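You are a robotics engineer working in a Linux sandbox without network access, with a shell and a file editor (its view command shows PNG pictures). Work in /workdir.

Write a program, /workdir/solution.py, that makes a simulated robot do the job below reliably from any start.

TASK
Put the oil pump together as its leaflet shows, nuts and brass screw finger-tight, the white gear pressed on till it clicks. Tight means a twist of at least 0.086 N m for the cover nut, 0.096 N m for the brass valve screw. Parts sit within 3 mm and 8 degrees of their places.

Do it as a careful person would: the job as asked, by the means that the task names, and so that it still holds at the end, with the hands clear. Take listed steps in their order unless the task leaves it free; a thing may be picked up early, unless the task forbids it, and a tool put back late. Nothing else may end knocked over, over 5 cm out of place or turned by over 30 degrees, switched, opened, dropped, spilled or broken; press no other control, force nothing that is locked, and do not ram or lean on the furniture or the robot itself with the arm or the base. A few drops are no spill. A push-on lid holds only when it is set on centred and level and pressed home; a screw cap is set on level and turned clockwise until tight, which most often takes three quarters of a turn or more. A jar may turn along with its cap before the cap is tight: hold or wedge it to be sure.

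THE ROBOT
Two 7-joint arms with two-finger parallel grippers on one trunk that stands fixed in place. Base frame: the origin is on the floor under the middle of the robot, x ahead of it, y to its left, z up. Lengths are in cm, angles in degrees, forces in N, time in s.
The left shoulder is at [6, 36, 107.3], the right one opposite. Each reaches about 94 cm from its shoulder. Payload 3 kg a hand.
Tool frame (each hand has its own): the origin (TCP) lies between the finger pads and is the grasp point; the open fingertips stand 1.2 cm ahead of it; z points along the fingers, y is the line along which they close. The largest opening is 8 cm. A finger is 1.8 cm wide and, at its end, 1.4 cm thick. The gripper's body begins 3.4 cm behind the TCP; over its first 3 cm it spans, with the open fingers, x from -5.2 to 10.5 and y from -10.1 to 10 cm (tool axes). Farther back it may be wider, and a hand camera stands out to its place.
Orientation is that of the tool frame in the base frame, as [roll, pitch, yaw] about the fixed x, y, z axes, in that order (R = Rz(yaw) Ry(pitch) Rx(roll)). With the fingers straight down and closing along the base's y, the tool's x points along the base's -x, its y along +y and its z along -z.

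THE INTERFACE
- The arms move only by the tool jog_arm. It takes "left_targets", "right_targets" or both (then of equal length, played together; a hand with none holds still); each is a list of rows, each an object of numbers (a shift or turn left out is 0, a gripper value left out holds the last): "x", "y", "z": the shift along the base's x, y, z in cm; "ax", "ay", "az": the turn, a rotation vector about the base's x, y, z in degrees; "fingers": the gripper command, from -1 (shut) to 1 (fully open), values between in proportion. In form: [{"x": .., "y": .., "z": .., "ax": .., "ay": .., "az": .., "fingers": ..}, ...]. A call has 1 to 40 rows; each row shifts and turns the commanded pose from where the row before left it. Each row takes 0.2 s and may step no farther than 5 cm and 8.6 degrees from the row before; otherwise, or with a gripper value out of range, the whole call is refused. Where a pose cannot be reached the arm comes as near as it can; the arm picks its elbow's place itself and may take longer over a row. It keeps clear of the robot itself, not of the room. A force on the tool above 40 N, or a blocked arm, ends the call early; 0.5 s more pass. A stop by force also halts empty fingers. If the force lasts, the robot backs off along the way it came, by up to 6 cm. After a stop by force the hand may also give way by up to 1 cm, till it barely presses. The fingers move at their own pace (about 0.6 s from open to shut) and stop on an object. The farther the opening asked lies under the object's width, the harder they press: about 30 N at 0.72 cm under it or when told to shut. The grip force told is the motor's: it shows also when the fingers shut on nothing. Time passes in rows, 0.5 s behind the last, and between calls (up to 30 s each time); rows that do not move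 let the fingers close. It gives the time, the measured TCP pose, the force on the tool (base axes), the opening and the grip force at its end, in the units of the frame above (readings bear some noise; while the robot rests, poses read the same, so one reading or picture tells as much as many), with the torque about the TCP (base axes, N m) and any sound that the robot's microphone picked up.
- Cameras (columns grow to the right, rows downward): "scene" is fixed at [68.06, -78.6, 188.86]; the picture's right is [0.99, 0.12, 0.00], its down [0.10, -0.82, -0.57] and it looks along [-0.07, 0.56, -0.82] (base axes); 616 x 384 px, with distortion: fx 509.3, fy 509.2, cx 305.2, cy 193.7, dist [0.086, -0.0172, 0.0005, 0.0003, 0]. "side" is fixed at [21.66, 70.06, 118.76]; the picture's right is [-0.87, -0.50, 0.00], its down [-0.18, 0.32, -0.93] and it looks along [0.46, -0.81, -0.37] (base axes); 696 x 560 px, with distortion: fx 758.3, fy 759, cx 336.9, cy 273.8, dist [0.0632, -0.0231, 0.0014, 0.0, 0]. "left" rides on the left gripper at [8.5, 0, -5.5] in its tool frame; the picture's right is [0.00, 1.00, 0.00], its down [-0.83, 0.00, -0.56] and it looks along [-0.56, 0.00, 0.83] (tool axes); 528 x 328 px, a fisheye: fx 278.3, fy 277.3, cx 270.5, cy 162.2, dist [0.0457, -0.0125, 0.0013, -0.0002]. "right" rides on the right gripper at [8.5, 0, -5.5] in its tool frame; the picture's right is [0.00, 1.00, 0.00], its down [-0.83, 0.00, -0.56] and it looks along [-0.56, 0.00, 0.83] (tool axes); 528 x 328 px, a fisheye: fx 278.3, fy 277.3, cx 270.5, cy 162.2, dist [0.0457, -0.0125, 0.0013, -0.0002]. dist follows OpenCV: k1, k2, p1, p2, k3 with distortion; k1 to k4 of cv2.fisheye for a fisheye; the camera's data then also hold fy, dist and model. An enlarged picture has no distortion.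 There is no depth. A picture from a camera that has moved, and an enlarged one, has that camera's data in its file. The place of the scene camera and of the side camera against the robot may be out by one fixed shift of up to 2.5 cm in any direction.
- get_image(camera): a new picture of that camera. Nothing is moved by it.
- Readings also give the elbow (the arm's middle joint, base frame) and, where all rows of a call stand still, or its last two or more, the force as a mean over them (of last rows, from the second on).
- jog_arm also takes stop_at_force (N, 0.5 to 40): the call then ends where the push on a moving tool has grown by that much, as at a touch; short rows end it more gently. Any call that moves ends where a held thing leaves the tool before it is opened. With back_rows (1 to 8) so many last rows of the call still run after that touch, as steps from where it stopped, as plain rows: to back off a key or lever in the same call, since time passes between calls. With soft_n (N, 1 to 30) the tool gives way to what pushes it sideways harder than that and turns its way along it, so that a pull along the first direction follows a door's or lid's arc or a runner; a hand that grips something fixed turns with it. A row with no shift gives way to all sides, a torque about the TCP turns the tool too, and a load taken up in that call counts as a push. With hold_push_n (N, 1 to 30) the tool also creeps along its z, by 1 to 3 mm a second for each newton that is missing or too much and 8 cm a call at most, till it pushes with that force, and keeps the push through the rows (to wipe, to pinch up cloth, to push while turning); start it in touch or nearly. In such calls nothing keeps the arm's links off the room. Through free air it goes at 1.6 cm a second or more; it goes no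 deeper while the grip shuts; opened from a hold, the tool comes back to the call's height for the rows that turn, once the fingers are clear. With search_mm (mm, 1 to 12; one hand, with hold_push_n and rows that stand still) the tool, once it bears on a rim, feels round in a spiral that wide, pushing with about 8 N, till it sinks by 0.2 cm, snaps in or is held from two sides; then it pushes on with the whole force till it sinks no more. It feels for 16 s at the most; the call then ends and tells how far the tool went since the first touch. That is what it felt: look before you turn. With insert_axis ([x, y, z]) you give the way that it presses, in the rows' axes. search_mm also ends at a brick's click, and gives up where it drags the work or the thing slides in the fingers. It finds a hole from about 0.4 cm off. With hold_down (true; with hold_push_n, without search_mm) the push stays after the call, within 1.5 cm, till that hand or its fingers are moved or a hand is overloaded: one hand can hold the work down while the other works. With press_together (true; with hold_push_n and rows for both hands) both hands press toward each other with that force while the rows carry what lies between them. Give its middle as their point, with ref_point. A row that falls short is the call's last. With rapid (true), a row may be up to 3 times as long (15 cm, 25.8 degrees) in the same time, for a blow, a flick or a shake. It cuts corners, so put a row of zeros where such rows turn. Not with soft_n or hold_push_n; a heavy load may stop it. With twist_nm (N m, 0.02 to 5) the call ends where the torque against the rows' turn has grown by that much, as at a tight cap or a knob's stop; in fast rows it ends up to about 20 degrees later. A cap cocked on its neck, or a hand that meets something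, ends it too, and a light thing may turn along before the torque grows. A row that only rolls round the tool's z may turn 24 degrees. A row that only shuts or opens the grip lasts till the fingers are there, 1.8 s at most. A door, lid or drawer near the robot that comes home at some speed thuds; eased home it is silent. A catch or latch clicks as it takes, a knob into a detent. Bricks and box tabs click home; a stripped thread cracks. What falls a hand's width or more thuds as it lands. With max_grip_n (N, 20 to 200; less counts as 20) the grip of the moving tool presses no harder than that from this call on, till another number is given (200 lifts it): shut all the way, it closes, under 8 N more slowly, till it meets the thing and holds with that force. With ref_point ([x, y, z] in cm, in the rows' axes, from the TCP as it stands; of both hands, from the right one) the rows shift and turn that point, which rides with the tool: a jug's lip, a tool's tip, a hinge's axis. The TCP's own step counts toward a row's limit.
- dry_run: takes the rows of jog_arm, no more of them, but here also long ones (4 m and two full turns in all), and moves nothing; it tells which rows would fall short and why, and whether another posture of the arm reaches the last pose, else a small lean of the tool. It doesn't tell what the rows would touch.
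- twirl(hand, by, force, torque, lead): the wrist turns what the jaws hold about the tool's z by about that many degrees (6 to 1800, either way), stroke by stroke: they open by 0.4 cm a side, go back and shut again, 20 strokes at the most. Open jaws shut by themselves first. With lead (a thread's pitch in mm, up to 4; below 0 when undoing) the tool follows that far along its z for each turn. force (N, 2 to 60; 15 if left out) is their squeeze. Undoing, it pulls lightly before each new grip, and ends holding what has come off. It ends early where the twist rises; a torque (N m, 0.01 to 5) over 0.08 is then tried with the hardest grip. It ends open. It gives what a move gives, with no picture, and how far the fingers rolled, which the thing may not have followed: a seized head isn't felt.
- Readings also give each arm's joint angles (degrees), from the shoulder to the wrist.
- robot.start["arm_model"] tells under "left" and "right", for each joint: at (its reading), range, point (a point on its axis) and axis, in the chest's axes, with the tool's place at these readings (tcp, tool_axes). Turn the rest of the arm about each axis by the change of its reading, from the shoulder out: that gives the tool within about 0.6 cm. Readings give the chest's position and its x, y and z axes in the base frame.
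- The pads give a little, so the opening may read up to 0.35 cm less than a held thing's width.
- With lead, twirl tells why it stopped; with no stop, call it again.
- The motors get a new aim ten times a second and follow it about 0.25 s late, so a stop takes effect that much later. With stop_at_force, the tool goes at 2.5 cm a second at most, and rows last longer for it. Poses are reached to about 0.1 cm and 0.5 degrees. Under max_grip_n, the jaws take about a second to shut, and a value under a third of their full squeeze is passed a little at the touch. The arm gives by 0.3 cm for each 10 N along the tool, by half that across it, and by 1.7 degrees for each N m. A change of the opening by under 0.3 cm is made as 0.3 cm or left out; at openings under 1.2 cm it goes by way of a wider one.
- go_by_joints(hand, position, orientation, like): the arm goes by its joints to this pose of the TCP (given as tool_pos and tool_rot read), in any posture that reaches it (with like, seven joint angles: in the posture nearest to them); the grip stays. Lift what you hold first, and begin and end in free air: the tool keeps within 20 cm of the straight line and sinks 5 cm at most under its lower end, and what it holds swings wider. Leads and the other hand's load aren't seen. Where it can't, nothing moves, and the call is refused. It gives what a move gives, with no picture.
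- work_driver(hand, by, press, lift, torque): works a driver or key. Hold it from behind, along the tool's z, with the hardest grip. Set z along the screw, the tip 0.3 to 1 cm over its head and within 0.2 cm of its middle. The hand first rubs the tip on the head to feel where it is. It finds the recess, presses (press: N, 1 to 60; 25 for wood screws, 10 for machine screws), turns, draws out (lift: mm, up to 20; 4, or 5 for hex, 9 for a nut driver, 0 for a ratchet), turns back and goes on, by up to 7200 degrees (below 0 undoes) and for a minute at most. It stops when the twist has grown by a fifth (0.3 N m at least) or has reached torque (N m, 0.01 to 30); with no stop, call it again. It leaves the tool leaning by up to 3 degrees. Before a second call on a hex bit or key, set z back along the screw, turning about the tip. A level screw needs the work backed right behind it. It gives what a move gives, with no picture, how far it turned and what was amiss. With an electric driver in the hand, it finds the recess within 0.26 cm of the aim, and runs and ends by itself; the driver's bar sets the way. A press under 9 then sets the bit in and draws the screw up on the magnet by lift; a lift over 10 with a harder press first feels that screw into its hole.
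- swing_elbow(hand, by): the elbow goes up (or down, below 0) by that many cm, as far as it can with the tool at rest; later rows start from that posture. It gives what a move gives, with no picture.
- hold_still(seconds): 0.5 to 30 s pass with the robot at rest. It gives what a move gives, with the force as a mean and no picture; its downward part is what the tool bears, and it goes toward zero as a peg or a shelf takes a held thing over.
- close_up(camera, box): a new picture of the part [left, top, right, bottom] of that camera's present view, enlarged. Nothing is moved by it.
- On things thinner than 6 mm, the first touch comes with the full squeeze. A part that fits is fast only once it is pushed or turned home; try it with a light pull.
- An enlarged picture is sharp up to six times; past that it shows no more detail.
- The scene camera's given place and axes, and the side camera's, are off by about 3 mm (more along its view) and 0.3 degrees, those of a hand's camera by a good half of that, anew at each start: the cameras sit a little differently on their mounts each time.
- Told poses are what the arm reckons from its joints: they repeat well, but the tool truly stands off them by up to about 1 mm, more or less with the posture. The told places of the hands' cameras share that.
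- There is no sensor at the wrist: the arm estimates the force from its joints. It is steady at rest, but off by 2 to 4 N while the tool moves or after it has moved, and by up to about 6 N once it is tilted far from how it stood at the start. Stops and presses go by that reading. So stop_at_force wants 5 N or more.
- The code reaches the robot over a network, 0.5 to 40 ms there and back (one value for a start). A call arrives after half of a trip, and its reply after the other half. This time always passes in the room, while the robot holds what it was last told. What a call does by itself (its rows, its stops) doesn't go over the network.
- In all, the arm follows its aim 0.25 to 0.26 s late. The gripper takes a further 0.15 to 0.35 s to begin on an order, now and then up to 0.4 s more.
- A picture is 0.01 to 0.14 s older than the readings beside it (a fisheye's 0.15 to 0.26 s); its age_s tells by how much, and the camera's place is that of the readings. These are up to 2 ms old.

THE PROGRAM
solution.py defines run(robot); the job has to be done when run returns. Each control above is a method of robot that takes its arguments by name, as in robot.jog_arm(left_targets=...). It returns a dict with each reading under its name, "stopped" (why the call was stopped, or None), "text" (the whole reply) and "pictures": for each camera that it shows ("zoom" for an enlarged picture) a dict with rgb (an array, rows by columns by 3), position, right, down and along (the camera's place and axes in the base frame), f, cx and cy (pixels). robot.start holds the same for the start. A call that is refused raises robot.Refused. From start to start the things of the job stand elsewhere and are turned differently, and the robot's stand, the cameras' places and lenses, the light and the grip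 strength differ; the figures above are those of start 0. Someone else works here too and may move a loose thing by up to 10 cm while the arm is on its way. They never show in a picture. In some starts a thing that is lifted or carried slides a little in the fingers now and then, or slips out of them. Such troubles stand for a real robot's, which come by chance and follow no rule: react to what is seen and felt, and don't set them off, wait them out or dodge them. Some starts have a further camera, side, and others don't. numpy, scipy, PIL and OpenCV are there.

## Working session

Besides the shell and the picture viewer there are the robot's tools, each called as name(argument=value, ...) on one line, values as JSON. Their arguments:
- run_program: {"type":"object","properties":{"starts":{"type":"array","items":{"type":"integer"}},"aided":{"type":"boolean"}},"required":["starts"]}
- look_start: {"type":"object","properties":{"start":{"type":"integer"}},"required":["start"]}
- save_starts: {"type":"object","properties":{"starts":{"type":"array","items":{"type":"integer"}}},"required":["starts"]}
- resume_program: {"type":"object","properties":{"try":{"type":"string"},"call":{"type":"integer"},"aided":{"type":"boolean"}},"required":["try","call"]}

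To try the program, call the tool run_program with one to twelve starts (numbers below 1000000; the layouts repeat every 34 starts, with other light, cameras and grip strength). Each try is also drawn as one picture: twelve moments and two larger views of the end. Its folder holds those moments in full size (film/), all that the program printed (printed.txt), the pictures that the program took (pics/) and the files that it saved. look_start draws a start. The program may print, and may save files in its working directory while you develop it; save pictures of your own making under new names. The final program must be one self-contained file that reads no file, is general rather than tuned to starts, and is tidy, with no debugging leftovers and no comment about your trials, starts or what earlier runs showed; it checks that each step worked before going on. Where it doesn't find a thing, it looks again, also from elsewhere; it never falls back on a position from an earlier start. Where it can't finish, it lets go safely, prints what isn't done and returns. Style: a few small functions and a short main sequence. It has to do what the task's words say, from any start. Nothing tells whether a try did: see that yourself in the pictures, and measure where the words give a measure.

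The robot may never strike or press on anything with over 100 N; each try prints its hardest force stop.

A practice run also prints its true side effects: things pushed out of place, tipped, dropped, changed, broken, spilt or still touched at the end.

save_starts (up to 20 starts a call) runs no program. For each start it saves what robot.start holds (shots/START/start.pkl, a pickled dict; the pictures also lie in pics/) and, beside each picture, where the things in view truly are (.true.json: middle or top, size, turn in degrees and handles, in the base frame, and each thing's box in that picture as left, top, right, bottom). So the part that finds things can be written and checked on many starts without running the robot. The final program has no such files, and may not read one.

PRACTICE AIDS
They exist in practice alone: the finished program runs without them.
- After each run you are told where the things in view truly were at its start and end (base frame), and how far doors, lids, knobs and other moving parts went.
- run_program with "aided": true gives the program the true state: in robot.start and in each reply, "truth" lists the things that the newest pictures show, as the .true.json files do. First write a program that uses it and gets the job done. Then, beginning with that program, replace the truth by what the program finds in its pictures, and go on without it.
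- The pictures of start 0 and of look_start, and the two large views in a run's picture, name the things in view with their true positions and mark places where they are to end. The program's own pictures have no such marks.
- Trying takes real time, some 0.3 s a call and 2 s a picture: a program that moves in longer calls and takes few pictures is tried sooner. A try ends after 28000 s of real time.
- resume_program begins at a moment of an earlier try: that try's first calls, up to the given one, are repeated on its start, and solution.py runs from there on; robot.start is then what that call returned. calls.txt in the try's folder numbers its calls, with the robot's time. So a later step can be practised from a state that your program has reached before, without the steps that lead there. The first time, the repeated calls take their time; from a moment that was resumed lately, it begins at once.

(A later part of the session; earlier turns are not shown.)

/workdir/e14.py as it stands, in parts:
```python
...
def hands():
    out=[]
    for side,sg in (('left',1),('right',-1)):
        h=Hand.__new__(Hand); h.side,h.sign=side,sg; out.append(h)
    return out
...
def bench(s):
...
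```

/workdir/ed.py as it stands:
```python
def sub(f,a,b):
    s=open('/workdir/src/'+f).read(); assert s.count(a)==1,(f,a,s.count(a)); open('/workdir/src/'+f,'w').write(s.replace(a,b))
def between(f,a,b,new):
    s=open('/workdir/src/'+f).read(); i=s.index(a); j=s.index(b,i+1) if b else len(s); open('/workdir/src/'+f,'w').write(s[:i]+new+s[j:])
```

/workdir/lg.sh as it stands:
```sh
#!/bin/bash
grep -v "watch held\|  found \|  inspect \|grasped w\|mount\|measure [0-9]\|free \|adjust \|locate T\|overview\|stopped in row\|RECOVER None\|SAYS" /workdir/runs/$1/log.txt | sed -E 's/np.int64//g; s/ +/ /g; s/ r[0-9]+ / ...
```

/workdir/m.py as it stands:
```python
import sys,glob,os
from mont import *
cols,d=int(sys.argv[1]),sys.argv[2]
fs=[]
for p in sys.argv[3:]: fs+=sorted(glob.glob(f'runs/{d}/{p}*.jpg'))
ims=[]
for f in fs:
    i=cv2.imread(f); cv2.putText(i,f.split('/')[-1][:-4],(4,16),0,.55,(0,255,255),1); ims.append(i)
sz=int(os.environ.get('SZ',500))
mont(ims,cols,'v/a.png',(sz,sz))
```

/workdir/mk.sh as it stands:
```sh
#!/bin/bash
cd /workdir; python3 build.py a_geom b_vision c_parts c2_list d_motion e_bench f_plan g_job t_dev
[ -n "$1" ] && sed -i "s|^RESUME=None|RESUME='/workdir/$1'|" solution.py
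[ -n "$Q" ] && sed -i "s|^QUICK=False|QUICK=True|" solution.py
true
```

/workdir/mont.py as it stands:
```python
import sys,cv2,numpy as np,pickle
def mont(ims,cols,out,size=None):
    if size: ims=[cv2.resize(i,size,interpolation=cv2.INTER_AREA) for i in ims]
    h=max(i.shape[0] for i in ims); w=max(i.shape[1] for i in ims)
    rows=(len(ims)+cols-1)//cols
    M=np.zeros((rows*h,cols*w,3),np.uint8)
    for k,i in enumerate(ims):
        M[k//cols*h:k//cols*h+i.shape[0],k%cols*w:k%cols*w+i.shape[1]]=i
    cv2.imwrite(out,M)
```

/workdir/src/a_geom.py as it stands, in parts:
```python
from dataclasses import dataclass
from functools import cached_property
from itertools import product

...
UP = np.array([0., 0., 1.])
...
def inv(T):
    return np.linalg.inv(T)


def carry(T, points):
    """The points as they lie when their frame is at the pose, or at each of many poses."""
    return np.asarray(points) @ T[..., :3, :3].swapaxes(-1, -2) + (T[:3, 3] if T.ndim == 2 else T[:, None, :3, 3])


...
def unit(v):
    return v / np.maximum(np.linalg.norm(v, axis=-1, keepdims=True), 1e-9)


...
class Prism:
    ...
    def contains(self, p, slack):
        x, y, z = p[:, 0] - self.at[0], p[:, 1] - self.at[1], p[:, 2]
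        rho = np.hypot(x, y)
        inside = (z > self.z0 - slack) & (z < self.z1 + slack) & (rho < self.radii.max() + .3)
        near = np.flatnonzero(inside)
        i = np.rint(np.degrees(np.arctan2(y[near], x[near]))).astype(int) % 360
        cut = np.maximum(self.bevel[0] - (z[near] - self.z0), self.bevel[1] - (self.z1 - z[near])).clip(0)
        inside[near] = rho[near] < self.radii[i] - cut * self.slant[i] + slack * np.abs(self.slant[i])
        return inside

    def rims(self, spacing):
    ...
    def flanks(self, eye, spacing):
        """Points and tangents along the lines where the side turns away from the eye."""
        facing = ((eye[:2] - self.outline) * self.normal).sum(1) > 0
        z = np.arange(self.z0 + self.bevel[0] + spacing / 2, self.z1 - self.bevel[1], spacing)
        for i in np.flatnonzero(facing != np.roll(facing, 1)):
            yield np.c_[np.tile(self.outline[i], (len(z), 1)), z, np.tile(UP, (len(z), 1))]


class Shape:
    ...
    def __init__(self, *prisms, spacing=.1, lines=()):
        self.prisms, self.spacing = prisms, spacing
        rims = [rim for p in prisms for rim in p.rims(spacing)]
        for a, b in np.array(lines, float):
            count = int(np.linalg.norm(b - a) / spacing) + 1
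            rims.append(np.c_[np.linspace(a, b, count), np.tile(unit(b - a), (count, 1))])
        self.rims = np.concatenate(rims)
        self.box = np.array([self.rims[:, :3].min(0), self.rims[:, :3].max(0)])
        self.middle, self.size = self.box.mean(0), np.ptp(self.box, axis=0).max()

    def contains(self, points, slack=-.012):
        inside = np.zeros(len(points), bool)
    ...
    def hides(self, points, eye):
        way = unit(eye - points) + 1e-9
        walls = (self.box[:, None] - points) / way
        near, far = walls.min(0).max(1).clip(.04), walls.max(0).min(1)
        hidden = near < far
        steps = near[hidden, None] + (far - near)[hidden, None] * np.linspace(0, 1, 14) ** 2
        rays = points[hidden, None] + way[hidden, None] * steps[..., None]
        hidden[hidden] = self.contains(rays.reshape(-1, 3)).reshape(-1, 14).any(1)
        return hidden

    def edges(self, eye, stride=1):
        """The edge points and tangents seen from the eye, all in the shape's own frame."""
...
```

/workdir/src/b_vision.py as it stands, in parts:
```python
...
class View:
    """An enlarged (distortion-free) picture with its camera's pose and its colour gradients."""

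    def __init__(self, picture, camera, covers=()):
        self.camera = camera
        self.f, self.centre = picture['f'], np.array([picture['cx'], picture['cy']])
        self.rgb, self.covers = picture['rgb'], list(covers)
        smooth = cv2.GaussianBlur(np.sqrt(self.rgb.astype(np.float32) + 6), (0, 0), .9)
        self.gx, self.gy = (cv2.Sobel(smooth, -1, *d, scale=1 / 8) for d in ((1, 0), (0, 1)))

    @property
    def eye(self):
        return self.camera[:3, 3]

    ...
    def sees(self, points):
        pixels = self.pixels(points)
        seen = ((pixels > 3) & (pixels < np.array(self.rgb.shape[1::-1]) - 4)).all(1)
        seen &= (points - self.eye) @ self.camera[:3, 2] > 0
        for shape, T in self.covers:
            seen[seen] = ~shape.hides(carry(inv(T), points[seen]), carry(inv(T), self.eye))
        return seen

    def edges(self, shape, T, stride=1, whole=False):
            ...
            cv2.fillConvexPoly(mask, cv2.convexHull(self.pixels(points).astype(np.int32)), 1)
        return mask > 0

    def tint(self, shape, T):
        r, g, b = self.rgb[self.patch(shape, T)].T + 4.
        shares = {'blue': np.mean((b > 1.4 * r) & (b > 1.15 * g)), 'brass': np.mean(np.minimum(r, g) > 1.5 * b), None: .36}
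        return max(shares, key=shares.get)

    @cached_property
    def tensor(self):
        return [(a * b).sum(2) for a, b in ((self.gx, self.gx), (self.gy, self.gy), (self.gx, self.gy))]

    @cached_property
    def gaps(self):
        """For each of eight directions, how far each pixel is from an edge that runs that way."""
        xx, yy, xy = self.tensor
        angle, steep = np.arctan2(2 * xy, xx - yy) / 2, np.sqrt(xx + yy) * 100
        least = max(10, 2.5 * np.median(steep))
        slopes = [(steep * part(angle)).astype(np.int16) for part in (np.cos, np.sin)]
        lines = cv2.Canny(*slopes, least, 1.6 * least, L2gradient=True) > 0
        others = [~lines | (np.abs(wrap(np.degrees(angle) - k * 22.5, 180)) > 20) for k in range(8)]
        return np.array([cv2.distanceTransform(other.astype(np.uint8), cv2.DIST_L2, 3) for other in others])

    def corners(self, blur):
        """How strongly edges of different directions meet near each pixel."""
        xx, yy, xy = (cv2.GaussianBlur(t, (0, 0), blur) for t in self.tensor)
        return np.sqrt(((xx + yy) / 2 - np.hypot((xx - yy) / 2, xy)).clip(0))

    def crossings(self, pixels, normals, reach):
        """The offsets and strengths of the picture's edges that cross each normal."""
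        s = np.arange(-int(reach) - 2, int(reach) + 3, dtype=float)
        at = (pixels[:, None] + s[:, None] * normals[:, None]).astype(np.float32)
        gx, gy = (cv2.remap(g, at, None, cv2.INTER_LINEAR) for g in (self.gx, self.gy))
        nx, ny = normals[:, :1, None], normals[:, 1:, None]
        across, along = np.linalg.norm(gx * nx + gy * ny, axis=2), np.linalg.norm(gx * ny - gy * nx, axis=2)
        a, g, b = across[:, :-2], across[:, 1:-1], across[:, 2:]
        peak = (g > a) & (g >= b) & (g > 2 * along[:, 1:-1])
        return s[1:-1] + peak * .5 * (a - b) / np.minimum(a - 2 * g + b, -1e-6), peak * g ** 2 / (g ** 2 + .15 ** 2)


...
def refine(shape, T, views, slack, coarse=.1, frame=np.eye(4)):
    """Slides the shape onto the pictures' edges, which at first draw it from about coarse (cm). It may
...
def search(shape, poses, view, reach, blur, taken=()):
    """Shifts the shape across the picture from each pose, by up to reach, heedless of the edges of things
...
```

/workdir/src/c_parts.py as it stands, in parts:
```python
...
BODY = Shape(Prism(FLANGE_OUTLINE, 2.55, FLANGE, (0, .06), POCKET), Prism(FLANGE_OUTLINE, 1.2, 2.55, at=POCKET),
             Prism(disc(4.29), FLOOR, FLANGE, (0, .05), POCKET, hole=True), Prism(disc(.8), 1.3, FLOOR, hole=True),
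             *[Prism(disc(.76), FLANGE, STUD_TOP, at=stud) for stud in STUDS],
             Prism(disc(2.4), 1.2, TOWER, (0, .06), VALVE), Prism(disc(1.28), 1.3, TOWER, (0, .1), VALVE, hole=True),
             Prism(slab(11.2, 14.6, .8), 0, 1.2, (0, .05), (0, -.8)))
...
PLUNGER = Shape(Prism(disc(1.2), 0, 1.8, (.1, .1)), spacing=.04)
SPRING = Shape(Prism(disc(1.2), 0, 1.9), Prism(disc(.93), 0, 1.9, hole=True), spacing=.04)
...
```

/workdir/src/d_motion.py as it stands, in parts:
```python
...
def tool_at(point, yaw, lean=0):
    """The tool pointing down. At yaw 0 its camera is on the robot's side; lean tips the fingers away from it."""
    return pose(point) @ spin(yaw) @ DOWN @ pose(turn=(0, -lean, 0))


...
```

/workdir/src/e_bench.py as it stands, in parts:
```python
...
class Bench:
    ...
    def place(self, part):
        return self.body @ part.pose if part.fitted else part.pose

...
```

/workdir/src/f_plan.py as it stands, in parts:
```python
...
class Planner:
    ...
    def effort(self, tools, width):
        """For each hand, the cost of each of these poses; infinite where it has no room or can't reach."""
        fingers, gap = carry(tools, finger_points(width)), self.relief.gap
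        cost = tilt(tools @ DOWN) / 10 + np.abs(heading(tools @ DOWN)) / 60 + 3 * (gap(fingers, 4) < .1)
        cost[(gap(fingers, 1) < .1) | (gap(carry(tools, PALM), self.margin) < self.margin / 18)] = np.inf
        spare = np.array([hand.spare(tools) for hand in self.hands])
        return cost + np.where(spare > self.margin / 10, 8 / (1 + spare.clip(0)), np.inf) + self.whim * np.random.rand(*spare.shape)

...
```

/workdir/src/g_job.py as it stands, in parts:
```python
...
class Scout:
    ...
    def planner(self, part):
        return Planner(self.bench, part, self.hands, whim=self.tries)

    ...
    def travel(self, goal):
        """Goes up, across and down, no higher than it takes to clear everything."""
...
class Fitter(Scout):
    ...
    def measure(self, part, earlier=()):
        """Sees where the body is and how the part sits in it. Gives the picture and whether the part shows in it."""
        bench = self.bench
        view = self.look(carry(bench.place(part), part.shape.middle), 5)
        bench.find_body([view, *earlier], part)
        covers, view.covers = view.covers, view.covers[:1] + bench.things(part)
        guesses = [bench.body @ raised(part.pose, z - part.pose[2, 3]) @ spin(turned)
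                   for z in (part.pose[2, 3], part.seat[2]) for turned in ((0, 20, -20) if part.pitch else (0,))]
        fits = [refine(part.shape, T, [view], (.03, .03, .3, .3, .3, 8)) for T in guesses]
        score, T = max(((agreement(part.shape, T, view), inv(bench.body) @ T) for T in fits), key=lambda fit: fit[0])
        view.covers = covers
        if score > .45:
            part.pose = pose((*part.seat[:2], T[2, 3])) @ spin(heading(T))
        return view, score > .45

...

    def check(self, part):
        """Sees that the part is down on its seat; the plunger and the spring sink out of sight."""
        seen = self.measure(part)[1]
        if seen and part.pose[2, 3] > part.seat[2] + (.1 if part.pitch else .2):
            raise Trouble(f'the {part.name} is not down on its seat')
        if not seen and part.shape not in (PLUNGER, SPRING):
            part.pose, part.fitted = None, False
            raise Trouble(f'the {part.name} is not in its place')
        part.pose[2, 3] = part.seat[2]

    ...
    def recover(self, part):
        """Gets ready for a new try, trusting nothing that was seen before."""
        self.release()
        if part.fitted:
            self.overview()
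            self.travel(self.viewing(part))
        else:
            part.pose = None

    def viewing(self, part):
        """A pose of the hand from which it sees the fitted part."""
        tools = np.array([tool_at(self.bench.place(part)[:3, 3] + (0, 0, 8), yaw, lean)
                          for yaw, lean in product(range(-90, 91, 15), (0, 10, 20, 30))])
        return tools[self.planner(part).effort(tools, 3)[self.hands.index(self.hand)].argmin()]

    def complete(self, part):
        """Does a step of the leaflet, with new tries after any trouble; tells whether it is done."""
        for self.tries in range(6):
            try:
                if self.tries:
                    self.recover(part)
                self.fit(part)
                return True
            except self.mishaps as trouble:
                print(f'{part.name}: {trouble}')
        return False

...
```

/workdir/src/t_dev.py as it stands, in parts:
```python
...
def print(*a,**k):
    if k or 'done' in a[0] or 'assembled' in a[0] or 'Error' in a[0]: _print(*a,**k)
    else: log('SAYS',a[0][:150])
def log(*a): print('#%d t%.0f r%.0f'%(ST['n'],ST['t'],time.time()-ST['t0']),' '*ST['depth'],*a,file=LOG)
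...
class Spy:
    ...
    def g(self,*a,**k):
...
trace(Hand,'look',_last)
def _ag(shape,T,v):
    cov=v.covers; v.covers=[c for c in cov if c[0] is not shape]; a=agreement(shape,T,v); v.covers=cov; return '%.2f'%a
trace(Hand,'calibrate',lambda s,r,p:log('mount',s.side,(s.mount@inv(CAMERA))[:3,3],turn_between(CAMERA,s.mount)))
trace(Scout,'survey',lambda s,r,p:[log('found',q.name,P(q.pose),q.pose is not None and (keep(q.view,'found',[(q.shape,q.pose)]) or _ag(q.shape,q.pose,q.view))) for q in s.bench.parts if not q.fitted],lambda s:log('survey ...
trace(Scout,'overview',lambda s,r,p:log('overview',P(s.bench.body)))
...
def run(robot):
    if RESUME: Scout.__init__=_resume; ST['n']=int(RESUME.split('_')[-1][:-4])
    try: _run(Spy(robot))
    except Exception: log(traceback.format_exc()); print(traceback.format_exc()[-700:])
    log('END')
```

View /workdir/v/a.png

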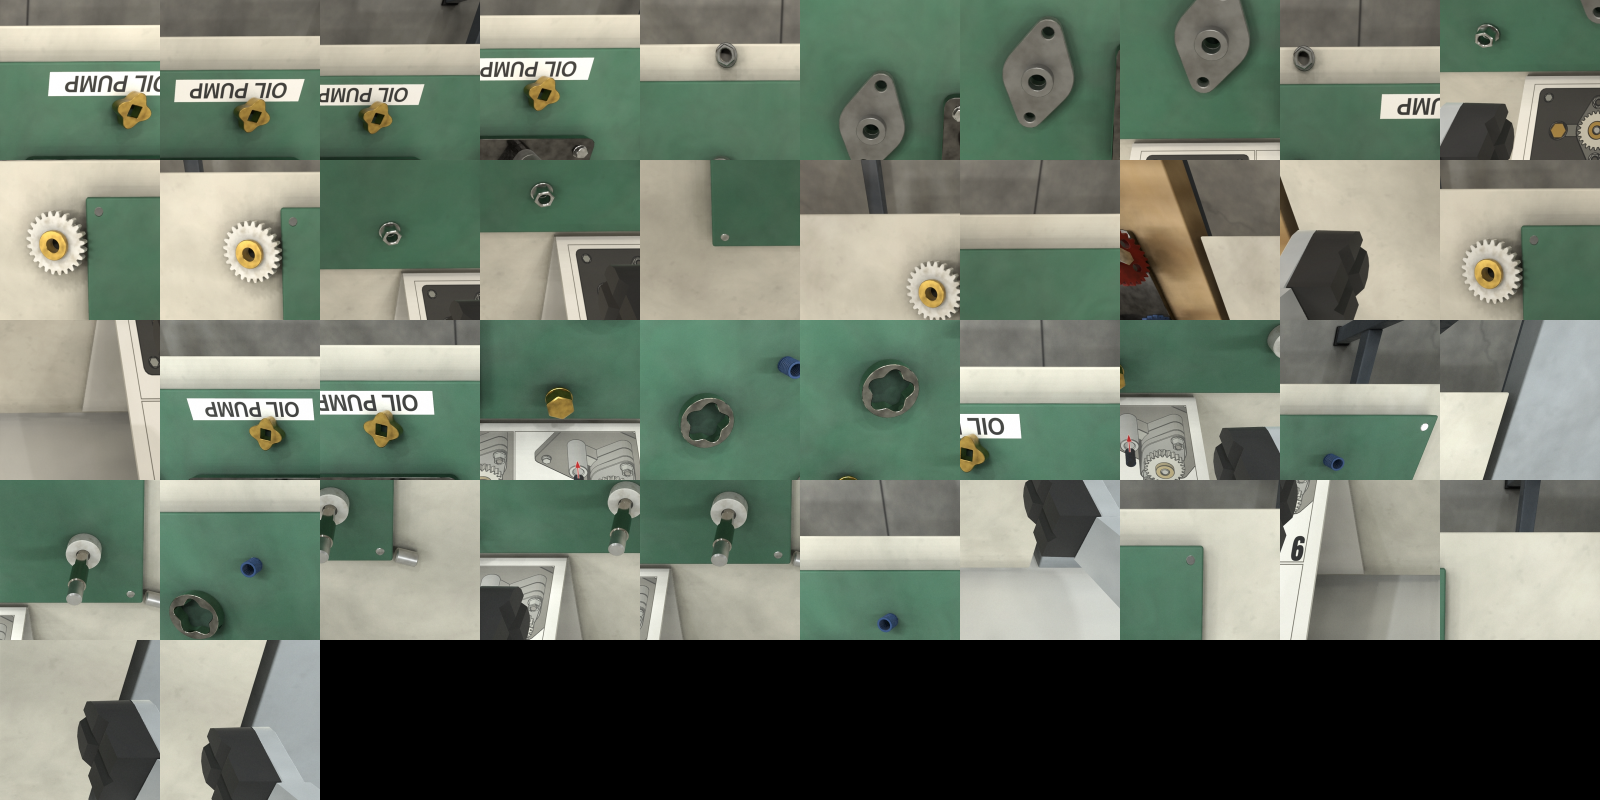

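```bash
cd /workdir && for s in 24 30 31; do stat -c '%y %n' runs/027_start$s/{solution.py,log.txt,moves.txt,printed.txt,calls.txt,film.png} $(ls runs/027_start$s/pics/* | tail -1) | cut -c12-19,36-; echo; done; for d in 024_start14 025_start0 025_start7 025_start32 027_start23 027_start29 027_start18; do grep -A1 "survey$" runs/$d/log.txt | awk '{printf "%s %s %s | ", $1,$2,$3}' | cut -c1-250; echo; done
```

```text
09:38:10 runs/027_start24/solution.py
09:38:22 runs/027_start24/log.txt
09:38:48 runs/027_start24/moves.txt
09:38:11 runs/027_start24/printed.txt
00:00:00 runs/027_start24/calls.txt
00:00:00 runs/027_start24/film.png
00:00:00 runs/027_start24/pics/078_zoom.png

09:38:12 runs/027_start30/solution.py
09:38:24 runs/027_start30/log.txt
09:38:51 runs/027_start30/moves.txt
09:38:12 runs/027_start30/printed.txt
00:00:00 runs/027_start30/calls.txt
00:00:00 runs/027_start30/film.png
00:00:00 runs/027_start30/pics/083_zoom.png

09:38:11 runs/027_start31/solution.py
09:38:23 runs/027_start31/log.txt
09:38:53 runs/027_start31/moves.txt
09:38:12 runs/027_start31/printed.txt
00:00:00 runs/027_start31/calls.txt
00:00:00 runs/027_start31/film.png
00:00:00 runs/027_start31/pics/089_zoom.png

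#18 t17 r13 | #79 t80 r125 | --   | #137 t199 r248 | #200 t262 r338 | --   | #238 t368 r438 | #296 t432 r540 | --   | #309 t474 r562 | #361 t540 r649 | --   | #374 t580 r670 | #420 t646 r742 | --   | #433 t684 r760 | #490 t747 r854 | --   | #568 t892

#18 t19 r13 | #77 t86 r324 | --   | #300 t475 r567 | #343 t501 r601 | 

#18 t19 r12 | #76 t81 r291 | --   | #286 t493 r535 | #333 t521 r571 | 

#19 t27 r13 | #78 t97 r196 | 

#19 t18 r12 | #79 t85 r373 | 

#19 t20 r11 | #82 t79 r334 | 

#18 t19 r12 | #78 t88 r331 | --   | #181 t299 r440 | #219 t322 r460 | --   | #302 t529 r804 | #347 t597 r919 | --   | #414 t748 r1140 | #461 t818 r1381 | --   | #528 t973 r1645 | #581 t1042 r1773 | --   | #651 t1205 r2069 | #703 t1275 r2222 | 
```

```bash
cd /workdir && python3 - <<'E'
from ed import *
sub('a_geom.py',"from functools import cached_property\n","from functools import cached_property, lru_cache\n")
sub('b_vision.py',"""        smooth = cv2.GaussianBlur(np.sqrt(self.rgb.astype(np.float32) + 6), (0, 0), .9)
        self.gx, self.gy = (cv2.Sobel(smooth, -1, *d, scale=1 / 8) for d in ((1, 0), (0, 1)))
""","""
    @lru_cache(4)
    def gradients(self):
        smooth = cv2.GaussianBlur(np.sqrt(self.rgb.astype(np.float32) + 6), (0, 0), .9)
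        return [cv2.Sobel(smooth, -1, *d, scale=1 / 8) for d in ((1, 0), (0, 1))]
""")
sub('b_vision.py',"""    @cached_property
    def tensor(self):
        return [(a * b).sum(2) for a, b in ((self.gx, self.gx), (self.gy, self.gy), (self.gx, self.gy))]
""","""    def tensor(self):
        gx, gy = self.gradients()
        return [(a * b).sum(2) for a, b in ((gx, gx), (gy, gy), (gx, gy))]
""")
sub('b_vision.py',"xx, yy, xy = self.tensor\n","xx, yy, xy = self.tensor()\n")
sub('b_vision.py',"for t in self.tensor)","for t in self.tensor())")
sub('b_vision.py',"for g in (self.gx, self.gy))","for g in self.gradients())")
sub('b_vision.py',"""        return np.array([cv2.distanceTransform(other.astype(np.uint8), cv2.DIST_L2, 3) for other in others])""",
"""        return np.uint8([cv2.distanceTransform(np.uint8(other), cv2.DIST_L2, 3).clip(0, 255).round() for other in others])""")
sub('b_vision.py','''with its camera's pose and its colour gradients."""''','''with its camera's pose and the shapes that stand in the way."""''')
E
python3 -m cProfile -o /tmp/prof e28.py 027_start31; python3 -c "
import pstats; pstats.Stats('/tmp/prof').sort_stats('cumtime').print_stats(22)" | cut -c1-130 | tail -26
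```

```text
51 (528, 528, 3) 142 MB
  second cover nut [56.19 -0.89 74.96] yaw 162.4 tilt 104.2 0.52
  second cover nut [ 77.18 -24.21  75.82] yaw 7.5 tilt 49.4 0.44
  second cover nut [57.78 -3.59 76.06] yaw -178.5 tilt 93.1 0.41
  second cover nut [57.77 -0.32 76.06] yaw -164.4 tilt 93.1 0.40
  second cover nut [57.53 -1.98 76.04] yaw 47.2 tilt 86.8 0.39
outer rotor (array([64.2, 28.4, 74.7]), 0)
inner rotor (array([ 61.6, -13.3,  75.9]), 0)
shaft (array([72.1, 21.6, 78.3]), 0)
cover (array([ 69.7, -24.1,  75.9]), 0)
cover nut (array([ 69.8, -33.3,  75.7]), 0)
cover nut (array([55.6, -0.9, 74.8]), 104)
drive gear (array([ 61.3, -24.4,  75.9]), 0)
relief plunger (array([56.8,  4.1, 74.9]), 0)
relief spring (array([70.5, 17.5, 76.1]), 0)
valve screw (array([66.1,  8.8, 76.1]), 0)
231.1445255279541 322 MB

   ncalls  tottime  percall  cumtime  percall filename:lineno(function)
    407/1    0.038    0.000  233.548  233.548 {built-in method builtins.exec}
        1    0.002    0.002  233.548  233.548 e28.py:1(<module>)
        1    0.000    0.000  231.143  231.143 <string>:83(identify)
       12    0.023    0.002  231.082   19.257 <string>:125(candidates)
      324    0.314    0.001  228.924    0.707 <string>:103(match)
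    45447    1.541    0.000  148.848    0.003 <string>:46(edges)
     3197    3.923    0.001  114.882    0.036 <string>:118(refine)
   240473   18.883    0.000  114.334    0.000 <string>:160(hides)
    17457    3.566    0.000   88.819    0.005 <string>:38(sees)
   251837    5.253    0.000   72.199    0.000 <string>:151(contains)
  1294594   50.080    0.000   66.647    0.000 <string>:111(contains)
    45447    1.281    0.000   65.083    0.001 <string>:170(edges)
      324   10.926    0.034   63.183    0.195 <string>:157(search)
  3376295   30.445    0.000   30.445    0.000 {method 'reduce' of 'numpy.ufunc' objects}
     3202    0.285    0.000   27.650    0.009 <string>:99(agreement)
   418301    3.822    0.000   23.307    0.000 <string>:130(flanks)
    14208    5.119    0.000   12.817    0.001 <string>:87(crossings)
      122    0.004    0.000   11.610    0.095 <string>:144(best_fit)
      244    0.005    0.000   11.596    0.048 <string>:147(best)
  1807301    1.082    0.000    9.935    0.000 {method 'max' of 'numpy.ndarray' objects}
   446918    0.550    0.000    9.564    0.000 <string>:31(inv)
```

```bash
cd /workdir && python3 - <<'E'
from ed import *
sub('a_geom.py',"""        hidden = near < far
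        steps = near[hidden, None] + (far - near)[hidden, None] * np.linspace(0, 1, 14) ** 2
        rays = points[hidden, None] + way[hidden, None] * steps[..., None]
        hidden[hidden] = self.contains(rays.reshape(-1, 3)).reshape(-1, 14).any(1)
        return hidden
""","""        hidden = near < far
        if hidden.any():
            steps = near[hidden, None] + (far - near)[hidden, None] * (np.arange(14) / 13) ** 2
            rays = points[hidden, None] + way[hidden, None] * steps[..., None]
            hidden[hidden] = self.contains(rays.reshape(-1, 3)).reshape(-1, 14).any(1)
        return hidden
""")
sub('a_geom.py',"""        x, y, z = p[:, 0] - self.at[0], p[:, 1] - self.at[1], p[:, 2]
        rho = np.hypot(x, y)
        inside = (z > self.z0 - slack) & (z < self.z1 + slack) & (rho < self.radii.max() + .3)
        near = np.flatnonzero(inside)
        i = np.rint(np.degrees(np.arctan2(y[near], x[near]))).astype(int) % 360
        cut = np.maximum(self.bevel[0] - (z[near] - self.z0), self.bevel[1] - (self.z1 - z[near])).clip(0)
        inside[near] = rho[near] < self.radii[i] - cut * self.slant[i] + slack * np.abs(self.slant[i])
        return inside
""","""        inside = (p[:, 2] > self.z0 - slack) & (p[:, 2] < self.z1 + slack)
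        if inside.any():
            x, y, z = (p[inside] - (*self.at, 0)).T
            i = np.rint(np.degrees(np.arctan2(y, x))).astype(int) % 360
            cut = np.maximum(np.maximum(self.z0 + self.bevel[0] - z, z - self.z1 + self.bevel[1]), 0)
            slant = self.slant[i]
            inside[inside] = np.sqrt(x * x + y * y) < self.radii[i] - cut * slant + slack * np.abs(slant)
        return inside
""")
sub('a_geom.py',"""        facing = ((eye[:2] - self.outline) * self.normal).sum(1) > 0
        z = np.arange(self.z0 + self.bevel[0] + spacing / 2, self.z1 - self.bevel[1], spacing)
        for i in np.flatnonzero(facing != np.roll(facing, 1)):
            yield np.c_[np.tile(self.outline[i], (len(z), 1)), z, np.tile(UP, (len(z), 1))]
""","""        facing = np.einsum('ij,ij->i', eye[:2] - self.outline, self.normal) > 0
        z = np.arange(self.z0 + self.bevel[0] + spacing / 2, self.z1 - self.bevel[1], spacing)
        for x, y in self.outline[1:][facing[1:] != facing[:-1]]:
            yield z[:, None] * (0, 0, 1, 0, 0, 0) + (x, y, 0, 0, 0, 1)
""")
sub('b_vision.py',"""        for shape, T in self.covers:
            seen[seen] = ~shape.hides(carry(inv(T), points[seen]), carry(inv(T), self.eye))
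        return seen
""","""        rays = unit(points - self.eye)
        for shape, T in self.covers:
            way = carry(T, shape.middle) - self.eye
            behind = seen & ((rays @ way) ** 2 > way @ way - shape.radius ** 2)
            if behind.any():
                back = inv(T)
                seen[behind] = ~shape.hides(carry(back, points[behind]), carry(back, self.eye))
        return seen
""")
sub('a_geom.py',"""        self.middle, self.size = self.box.mean(0), np.ptp(self.box, axis=0).max()
""","""        self.middle, self.size = self.box.mean(0), np.ptp(self.box, axis=0).max()
        self.radius = np.linalg.norm(self.box[1] - self.middle)
""")
E
python3 -m cProfile -o /tmp/prof e28.py 027_start31; python3 -c "
import pstats; pstats.Stats('/tmp/prof').sort_stats('tottime').print_stats(10)" | cut -c1-130 | tail -13; ./lg.sh 027_start18 | sed -n '/step 2 shaft tries 0/,$p' | grep -v "second\|survey" | head -40
```

```text
51 (528, 528, 3) 141 MB
  second cover nut [56.19 -0.89 74.96] yaw 162.4 tilt 104.2 0.52
  second cover nut [ 77.18 -24.21  75.82] yaw 7.5 tilt 49.4 0.44
  second cover nut [57.78 -3.59 76.06] yaw -178.5 tilt 93.1 0.41
  second cover nut [57.77 -0.32 76.06] yaw -164.4 tilt 93.1 0.40
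  second cover nut [57.53 -1.98 76.04] yaw 47.2 tilt 86.8 0.39
outer rotor (array([64.2, 28.4, 74.7]), 0)
inner rotor (array([ 61.6, -13.3,  75.9]), 0)
shaft (array([72.1, 21.6, 78.3]), 0)
cover (array([ 69.7, -24.1,  75.9]), 0)
cover nut (array([ 69.8, -33.3,  75.7]), 0)
cover nut (array([55.6, -0.9, 74.8]), 104)
drive gear (array([ 61.3, -24.4,  75.9]), 0)
relief plunger (array([56.8,  4.1, 74.9]), 0)
relief spring (array([70.5, 17.5, 76.1]), 0)
valve screw (array([66.1,  8.8, 76.1]), 0)
147.12817978858948 324 MB
   ncalls  tottime  percall  cumtime  percall filename:lineno(function)
   269364   27.975    0.000   29.252    0.000 <string>:111(contains)
  1546706   20.969    0.000   20.969    0.000 {method 'reduce' of 'numpy.ufunc' objects}
      324   12.254    0.038   56.387    0.174 <string>:162(search)
    83745   12.192    0.000   52.954    0.001 <string>:161(hides)
    14208    5.064    0.000   12.665    0.001 <string>:92(crossings)
   417960    4.875    0.000    6.298    0.000 <string>:130(flanks)
     3197    3.835    0.001   62.904    0.020 <string>:123(refine)
   239192    3.695    0.000    3.820    0.000 <string>:22(pixels)
   471320    3.472    0.000    3.887    0.000 <string>:35(carry)
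    71103    3.194    0.000   32.591    0.000 <string>:152(contains)


#151 t243 ==== step 2 shaft tries 0
#151 t243 plan 12.9 right direct w1.0 [81.25 11.25 81.61] y19 l40 > [ 80.05 -14.5 82.88] y20 l40 margin 7
#171 t282 lower 3.37 short 0.22 foot [0.16 0.03 1.15] h90.4 t0.7 [-0.8, -0.1, 2.9]
#173 t284 TROUBLE in check the shaft is not in its place
#175 t288 ==== step 2 shaft tries 1
#219 t322 ! swing_elbow [41.94, -44.93, 105.07] [-1.4, -0.1, 0.2] ['right hand out of reach, approached as far as the arm can: row 1']
#294 t514 TROUBLE in fit the shaft is not in sight
#296 t518 ==== step 2 shaft tries 2
#353 t611 ! swing_elbow [71.17, -49.05, 81.94] [0.2, -0.8, -0.7] ['right hand out of reach, approached as far as the arm can: row 1']
#403 t731 ! swing_elbow [66.27, -7.36, 84.2] [-0.1, -0.2, 0.6] ['right hand out of reach, approached as far as the arm can: row 1']
#406 t735 TROUBLE in fit the shaft is not in sight
#408 t738 ==== step 2 shaft tries 3
#520 t959 TROUBLE in fit the shaft is not in sight
#522 t963 ==== step 2 shaft tries 4
#643 t1192 TROUBLE in fit the shaft is not in sight
#645 t1196 ==== step 2 shaft tries 5
#755 t1416 TROUBLE in fit the shaft is not in sight
#758 t1426 END
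```

```bash
cd /workdir && python3 - <<'E'
import glob,re,collections
out=collections.defaultdict(list); w=collections.defaultdict(list); wb=collections.defaultdict(list); g=collections.defaultdict(list)
for f in glob.glob('runs/02[3-9]*/log.txt'):
    for l in open(f):
        m=re.search(r'==== step \d (.*) tries',l)
        if m: name=m[1]
        m=re.search(r'measure .* (True|False) ([0-9.]+) body',l)
        if m: out[name].append(m[2]+('' if m[1]=='True' else '!'))
        m=re.search(r'watch held .*\] ([0-9.]+) body .* ([0-9.]+)$',l)
        if m: w[name].append(m[1]); wb[name].append(m[2])
        m=re.search(r'grasped .* ([0-9.]+)$',l)
        if m: g[name].append(m[1])
for k,v in out.items(): v=sorted(v); print(k,len(v),'measure',v[:5],v[len(v)//2],'held',sorted(w[k])[:3],'body',sorted(wb[k])[:3],'grasp',sorted(g[k])[:3])
E
SZ=520 python3 m.py 3 027_start18 016[5-9]_*watch 0173_*measure
```

```text
outer rotor 9 measure ['0.44', '0.46', '0.47', '0.54', '0.55'] 0.55 held ['0.44', '0.48', '0.50'] body ['0.54', '0.60', '0.64'] grasp ['0.04', '0.05', '0.50']
inner rotor 9 measure ['0.33', '0.42', '0.45', '0.46', '0.53'] 0.53 held ['0.62', '0.63', '0.64'] body ['0.51', '0.52', '0.53'] grasp ['0.02', '0.04', '0.31']
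shaft 8 measure ['0.31', '0.33', '0.33!', '0.37', '0.39'] 0.39 held ['0.41', '0.42', '0.45'] body ['0.59', '0.61', '0.63'] grasp ['0.06', '0.08', '0.44']
cover 7 measure ['0.41', '0.42', '0.43', '0.46', '0.46'] 0.46 held ['0.62', '0.65', '0.65'] body ['0.61', '0.64', '0.65'] grasp ['0.11', '0.11', '0.65']
cover nut 89 measure ['0.35', '0.41', '0.46', '0.46', '0.47'] 0.61 held ['0.46', '0.48', '0.48'] body ['0.24', '0.26', '0.26'] grasp ['0.02', '0.02', '0.03']
drive gear 7 measure ['0.54', '0.62', '0.64', '0.69', '0.70'] 0.69 held ['0.39', '0.51', '0.51'] body ['0.32', '0.39', '0.40'] grasp ['0.07', '0.08', '0.56']
relief plunger 7 measure ['0.08!', '0.10!', '0.12!', '0.12!', '0.13!'] 0.12! held ['0.48', '0.48', '0.54'] body ['0.29', '0.29', '0.31'] grasp ['0.03', '0.46', '0.47']
relief spring 7 measure ['0.06!', '0.07!', '0.08!', '0.14!', '0.15!'] 0.14! held ['0.52', '0.52', '0.54'] body ['0.32', '0.32', '0.34'] grasp ['0.03', '0.36', '0.37']
valve screw 36 measure ['0.52', '0.54', '0.57', '0.59', '0.63'] 0.68 held ['0.44', '0.47', '0.48'] body ['0.35', '0.36', '0.38'] grasp ['0.06', '0.62', '0.67']
```

View /workdir/v/a.png

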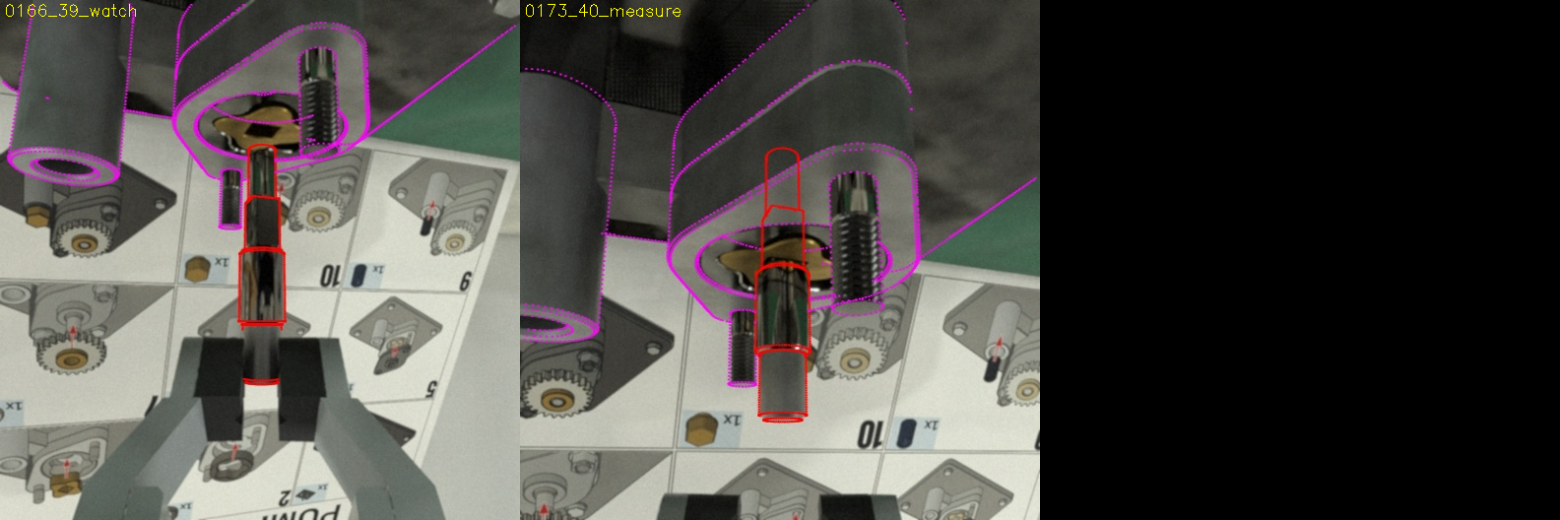

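```bash
cd /workdir && python3 - <<'E'
from ed import *
sub('g_job.py',"""        seen = self.measure(part)[1]
        if seen and""","""        seen, sinks = self.measure(part)[1], part.shape in (PLUNGER, SPRING)
        for yaw in (0, -50, 50):
            if not seen and not sinks:
                self.travel(self.viewing(part, yaw))
                seen = self.measure(part)[1]
        if seen and""")
sub('g_job.py',"        if not seen and part.shape not in (PLUNGER, SPRING):\n","        if not seen and not sinks:\n")
sub('g_job.py',"""        fits = [refine(part.shape, T, [view], (.03, .03, .3, .3, .3, 8)) for T in guesses]
""","""        slack = (.03, .03, .3, .3, .3, 8) if part.pitch else (.07, .07, .3, 1, 1, 8)
        fits = [refine(part.shape, T, [view], slack) for T in guesses]
""")
between('g_job.py',"    def viewing(","    def complete(","")
sub('g_job.py',"""    def check(self, part):""",'''    def viewing(self, part, near):
        """A pose of the hand, at about this yaw, from which it sees the fitted part."""
        tools = np.array([tool_at(self.bench.place(part)[:3, 3] + (0, 0, 8), near + aside, lean)
                          for aside, lean in product((0, -15, 15), range(-10, 41, 10))])
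        costs = self.planner(part).effort(tools, self.hand.width)[self.hands.index(self.hand)]
        return tools[costs.argmin()] if costs.min() < np.inf else self.hand.pose

    def check(self, part):''')
sub('g_job.py',"self.travel(self.viewing(part))","self.travel(self.viewing(part, 0))")
sub('t_dev.py',"def _ag(","""_agreement=agreement; SC={}
def agreement(shape,T,v):
    a=_agreement(shape,T,v); k=id(shape) if isinstance(shape,Shape) else 0
    SC[k]=(v,max(a,SC[k][1]) if k in SC and SC[k][0] is v else a); return a
def _ag(shape,T,v): return '%.2f'%SC[id(shape) if shape is not BODY else 0][1]
def _ag0(""")
sub('t_dev.py',"or _ag(q.shape,q.pose,q.view)))","or _ag0(q.shape,q.pose,q.view)))")
sub('t_dev.py',"    log('END')","    import resource; log('END',resource.getrusage(0).ru_maxrss//1000,'MB cpu',int(time.process_time()))")
E
./mk.sh; cat > sm.sh <<'E'
#!/bin/bash
for d in /workdir/runs/$1_*; do echo "== $(basename $d)"; /workdir/lg.sh $(basename $d) | grep "TROUBLE\|STAGE\|RECOVER\|margin 3\|short [1-9]\|END\|Error\| ! .*\(reach\|heard: [^s]\)" ; done
E
chmod +x sm.sh
```

```text
(no output)
```

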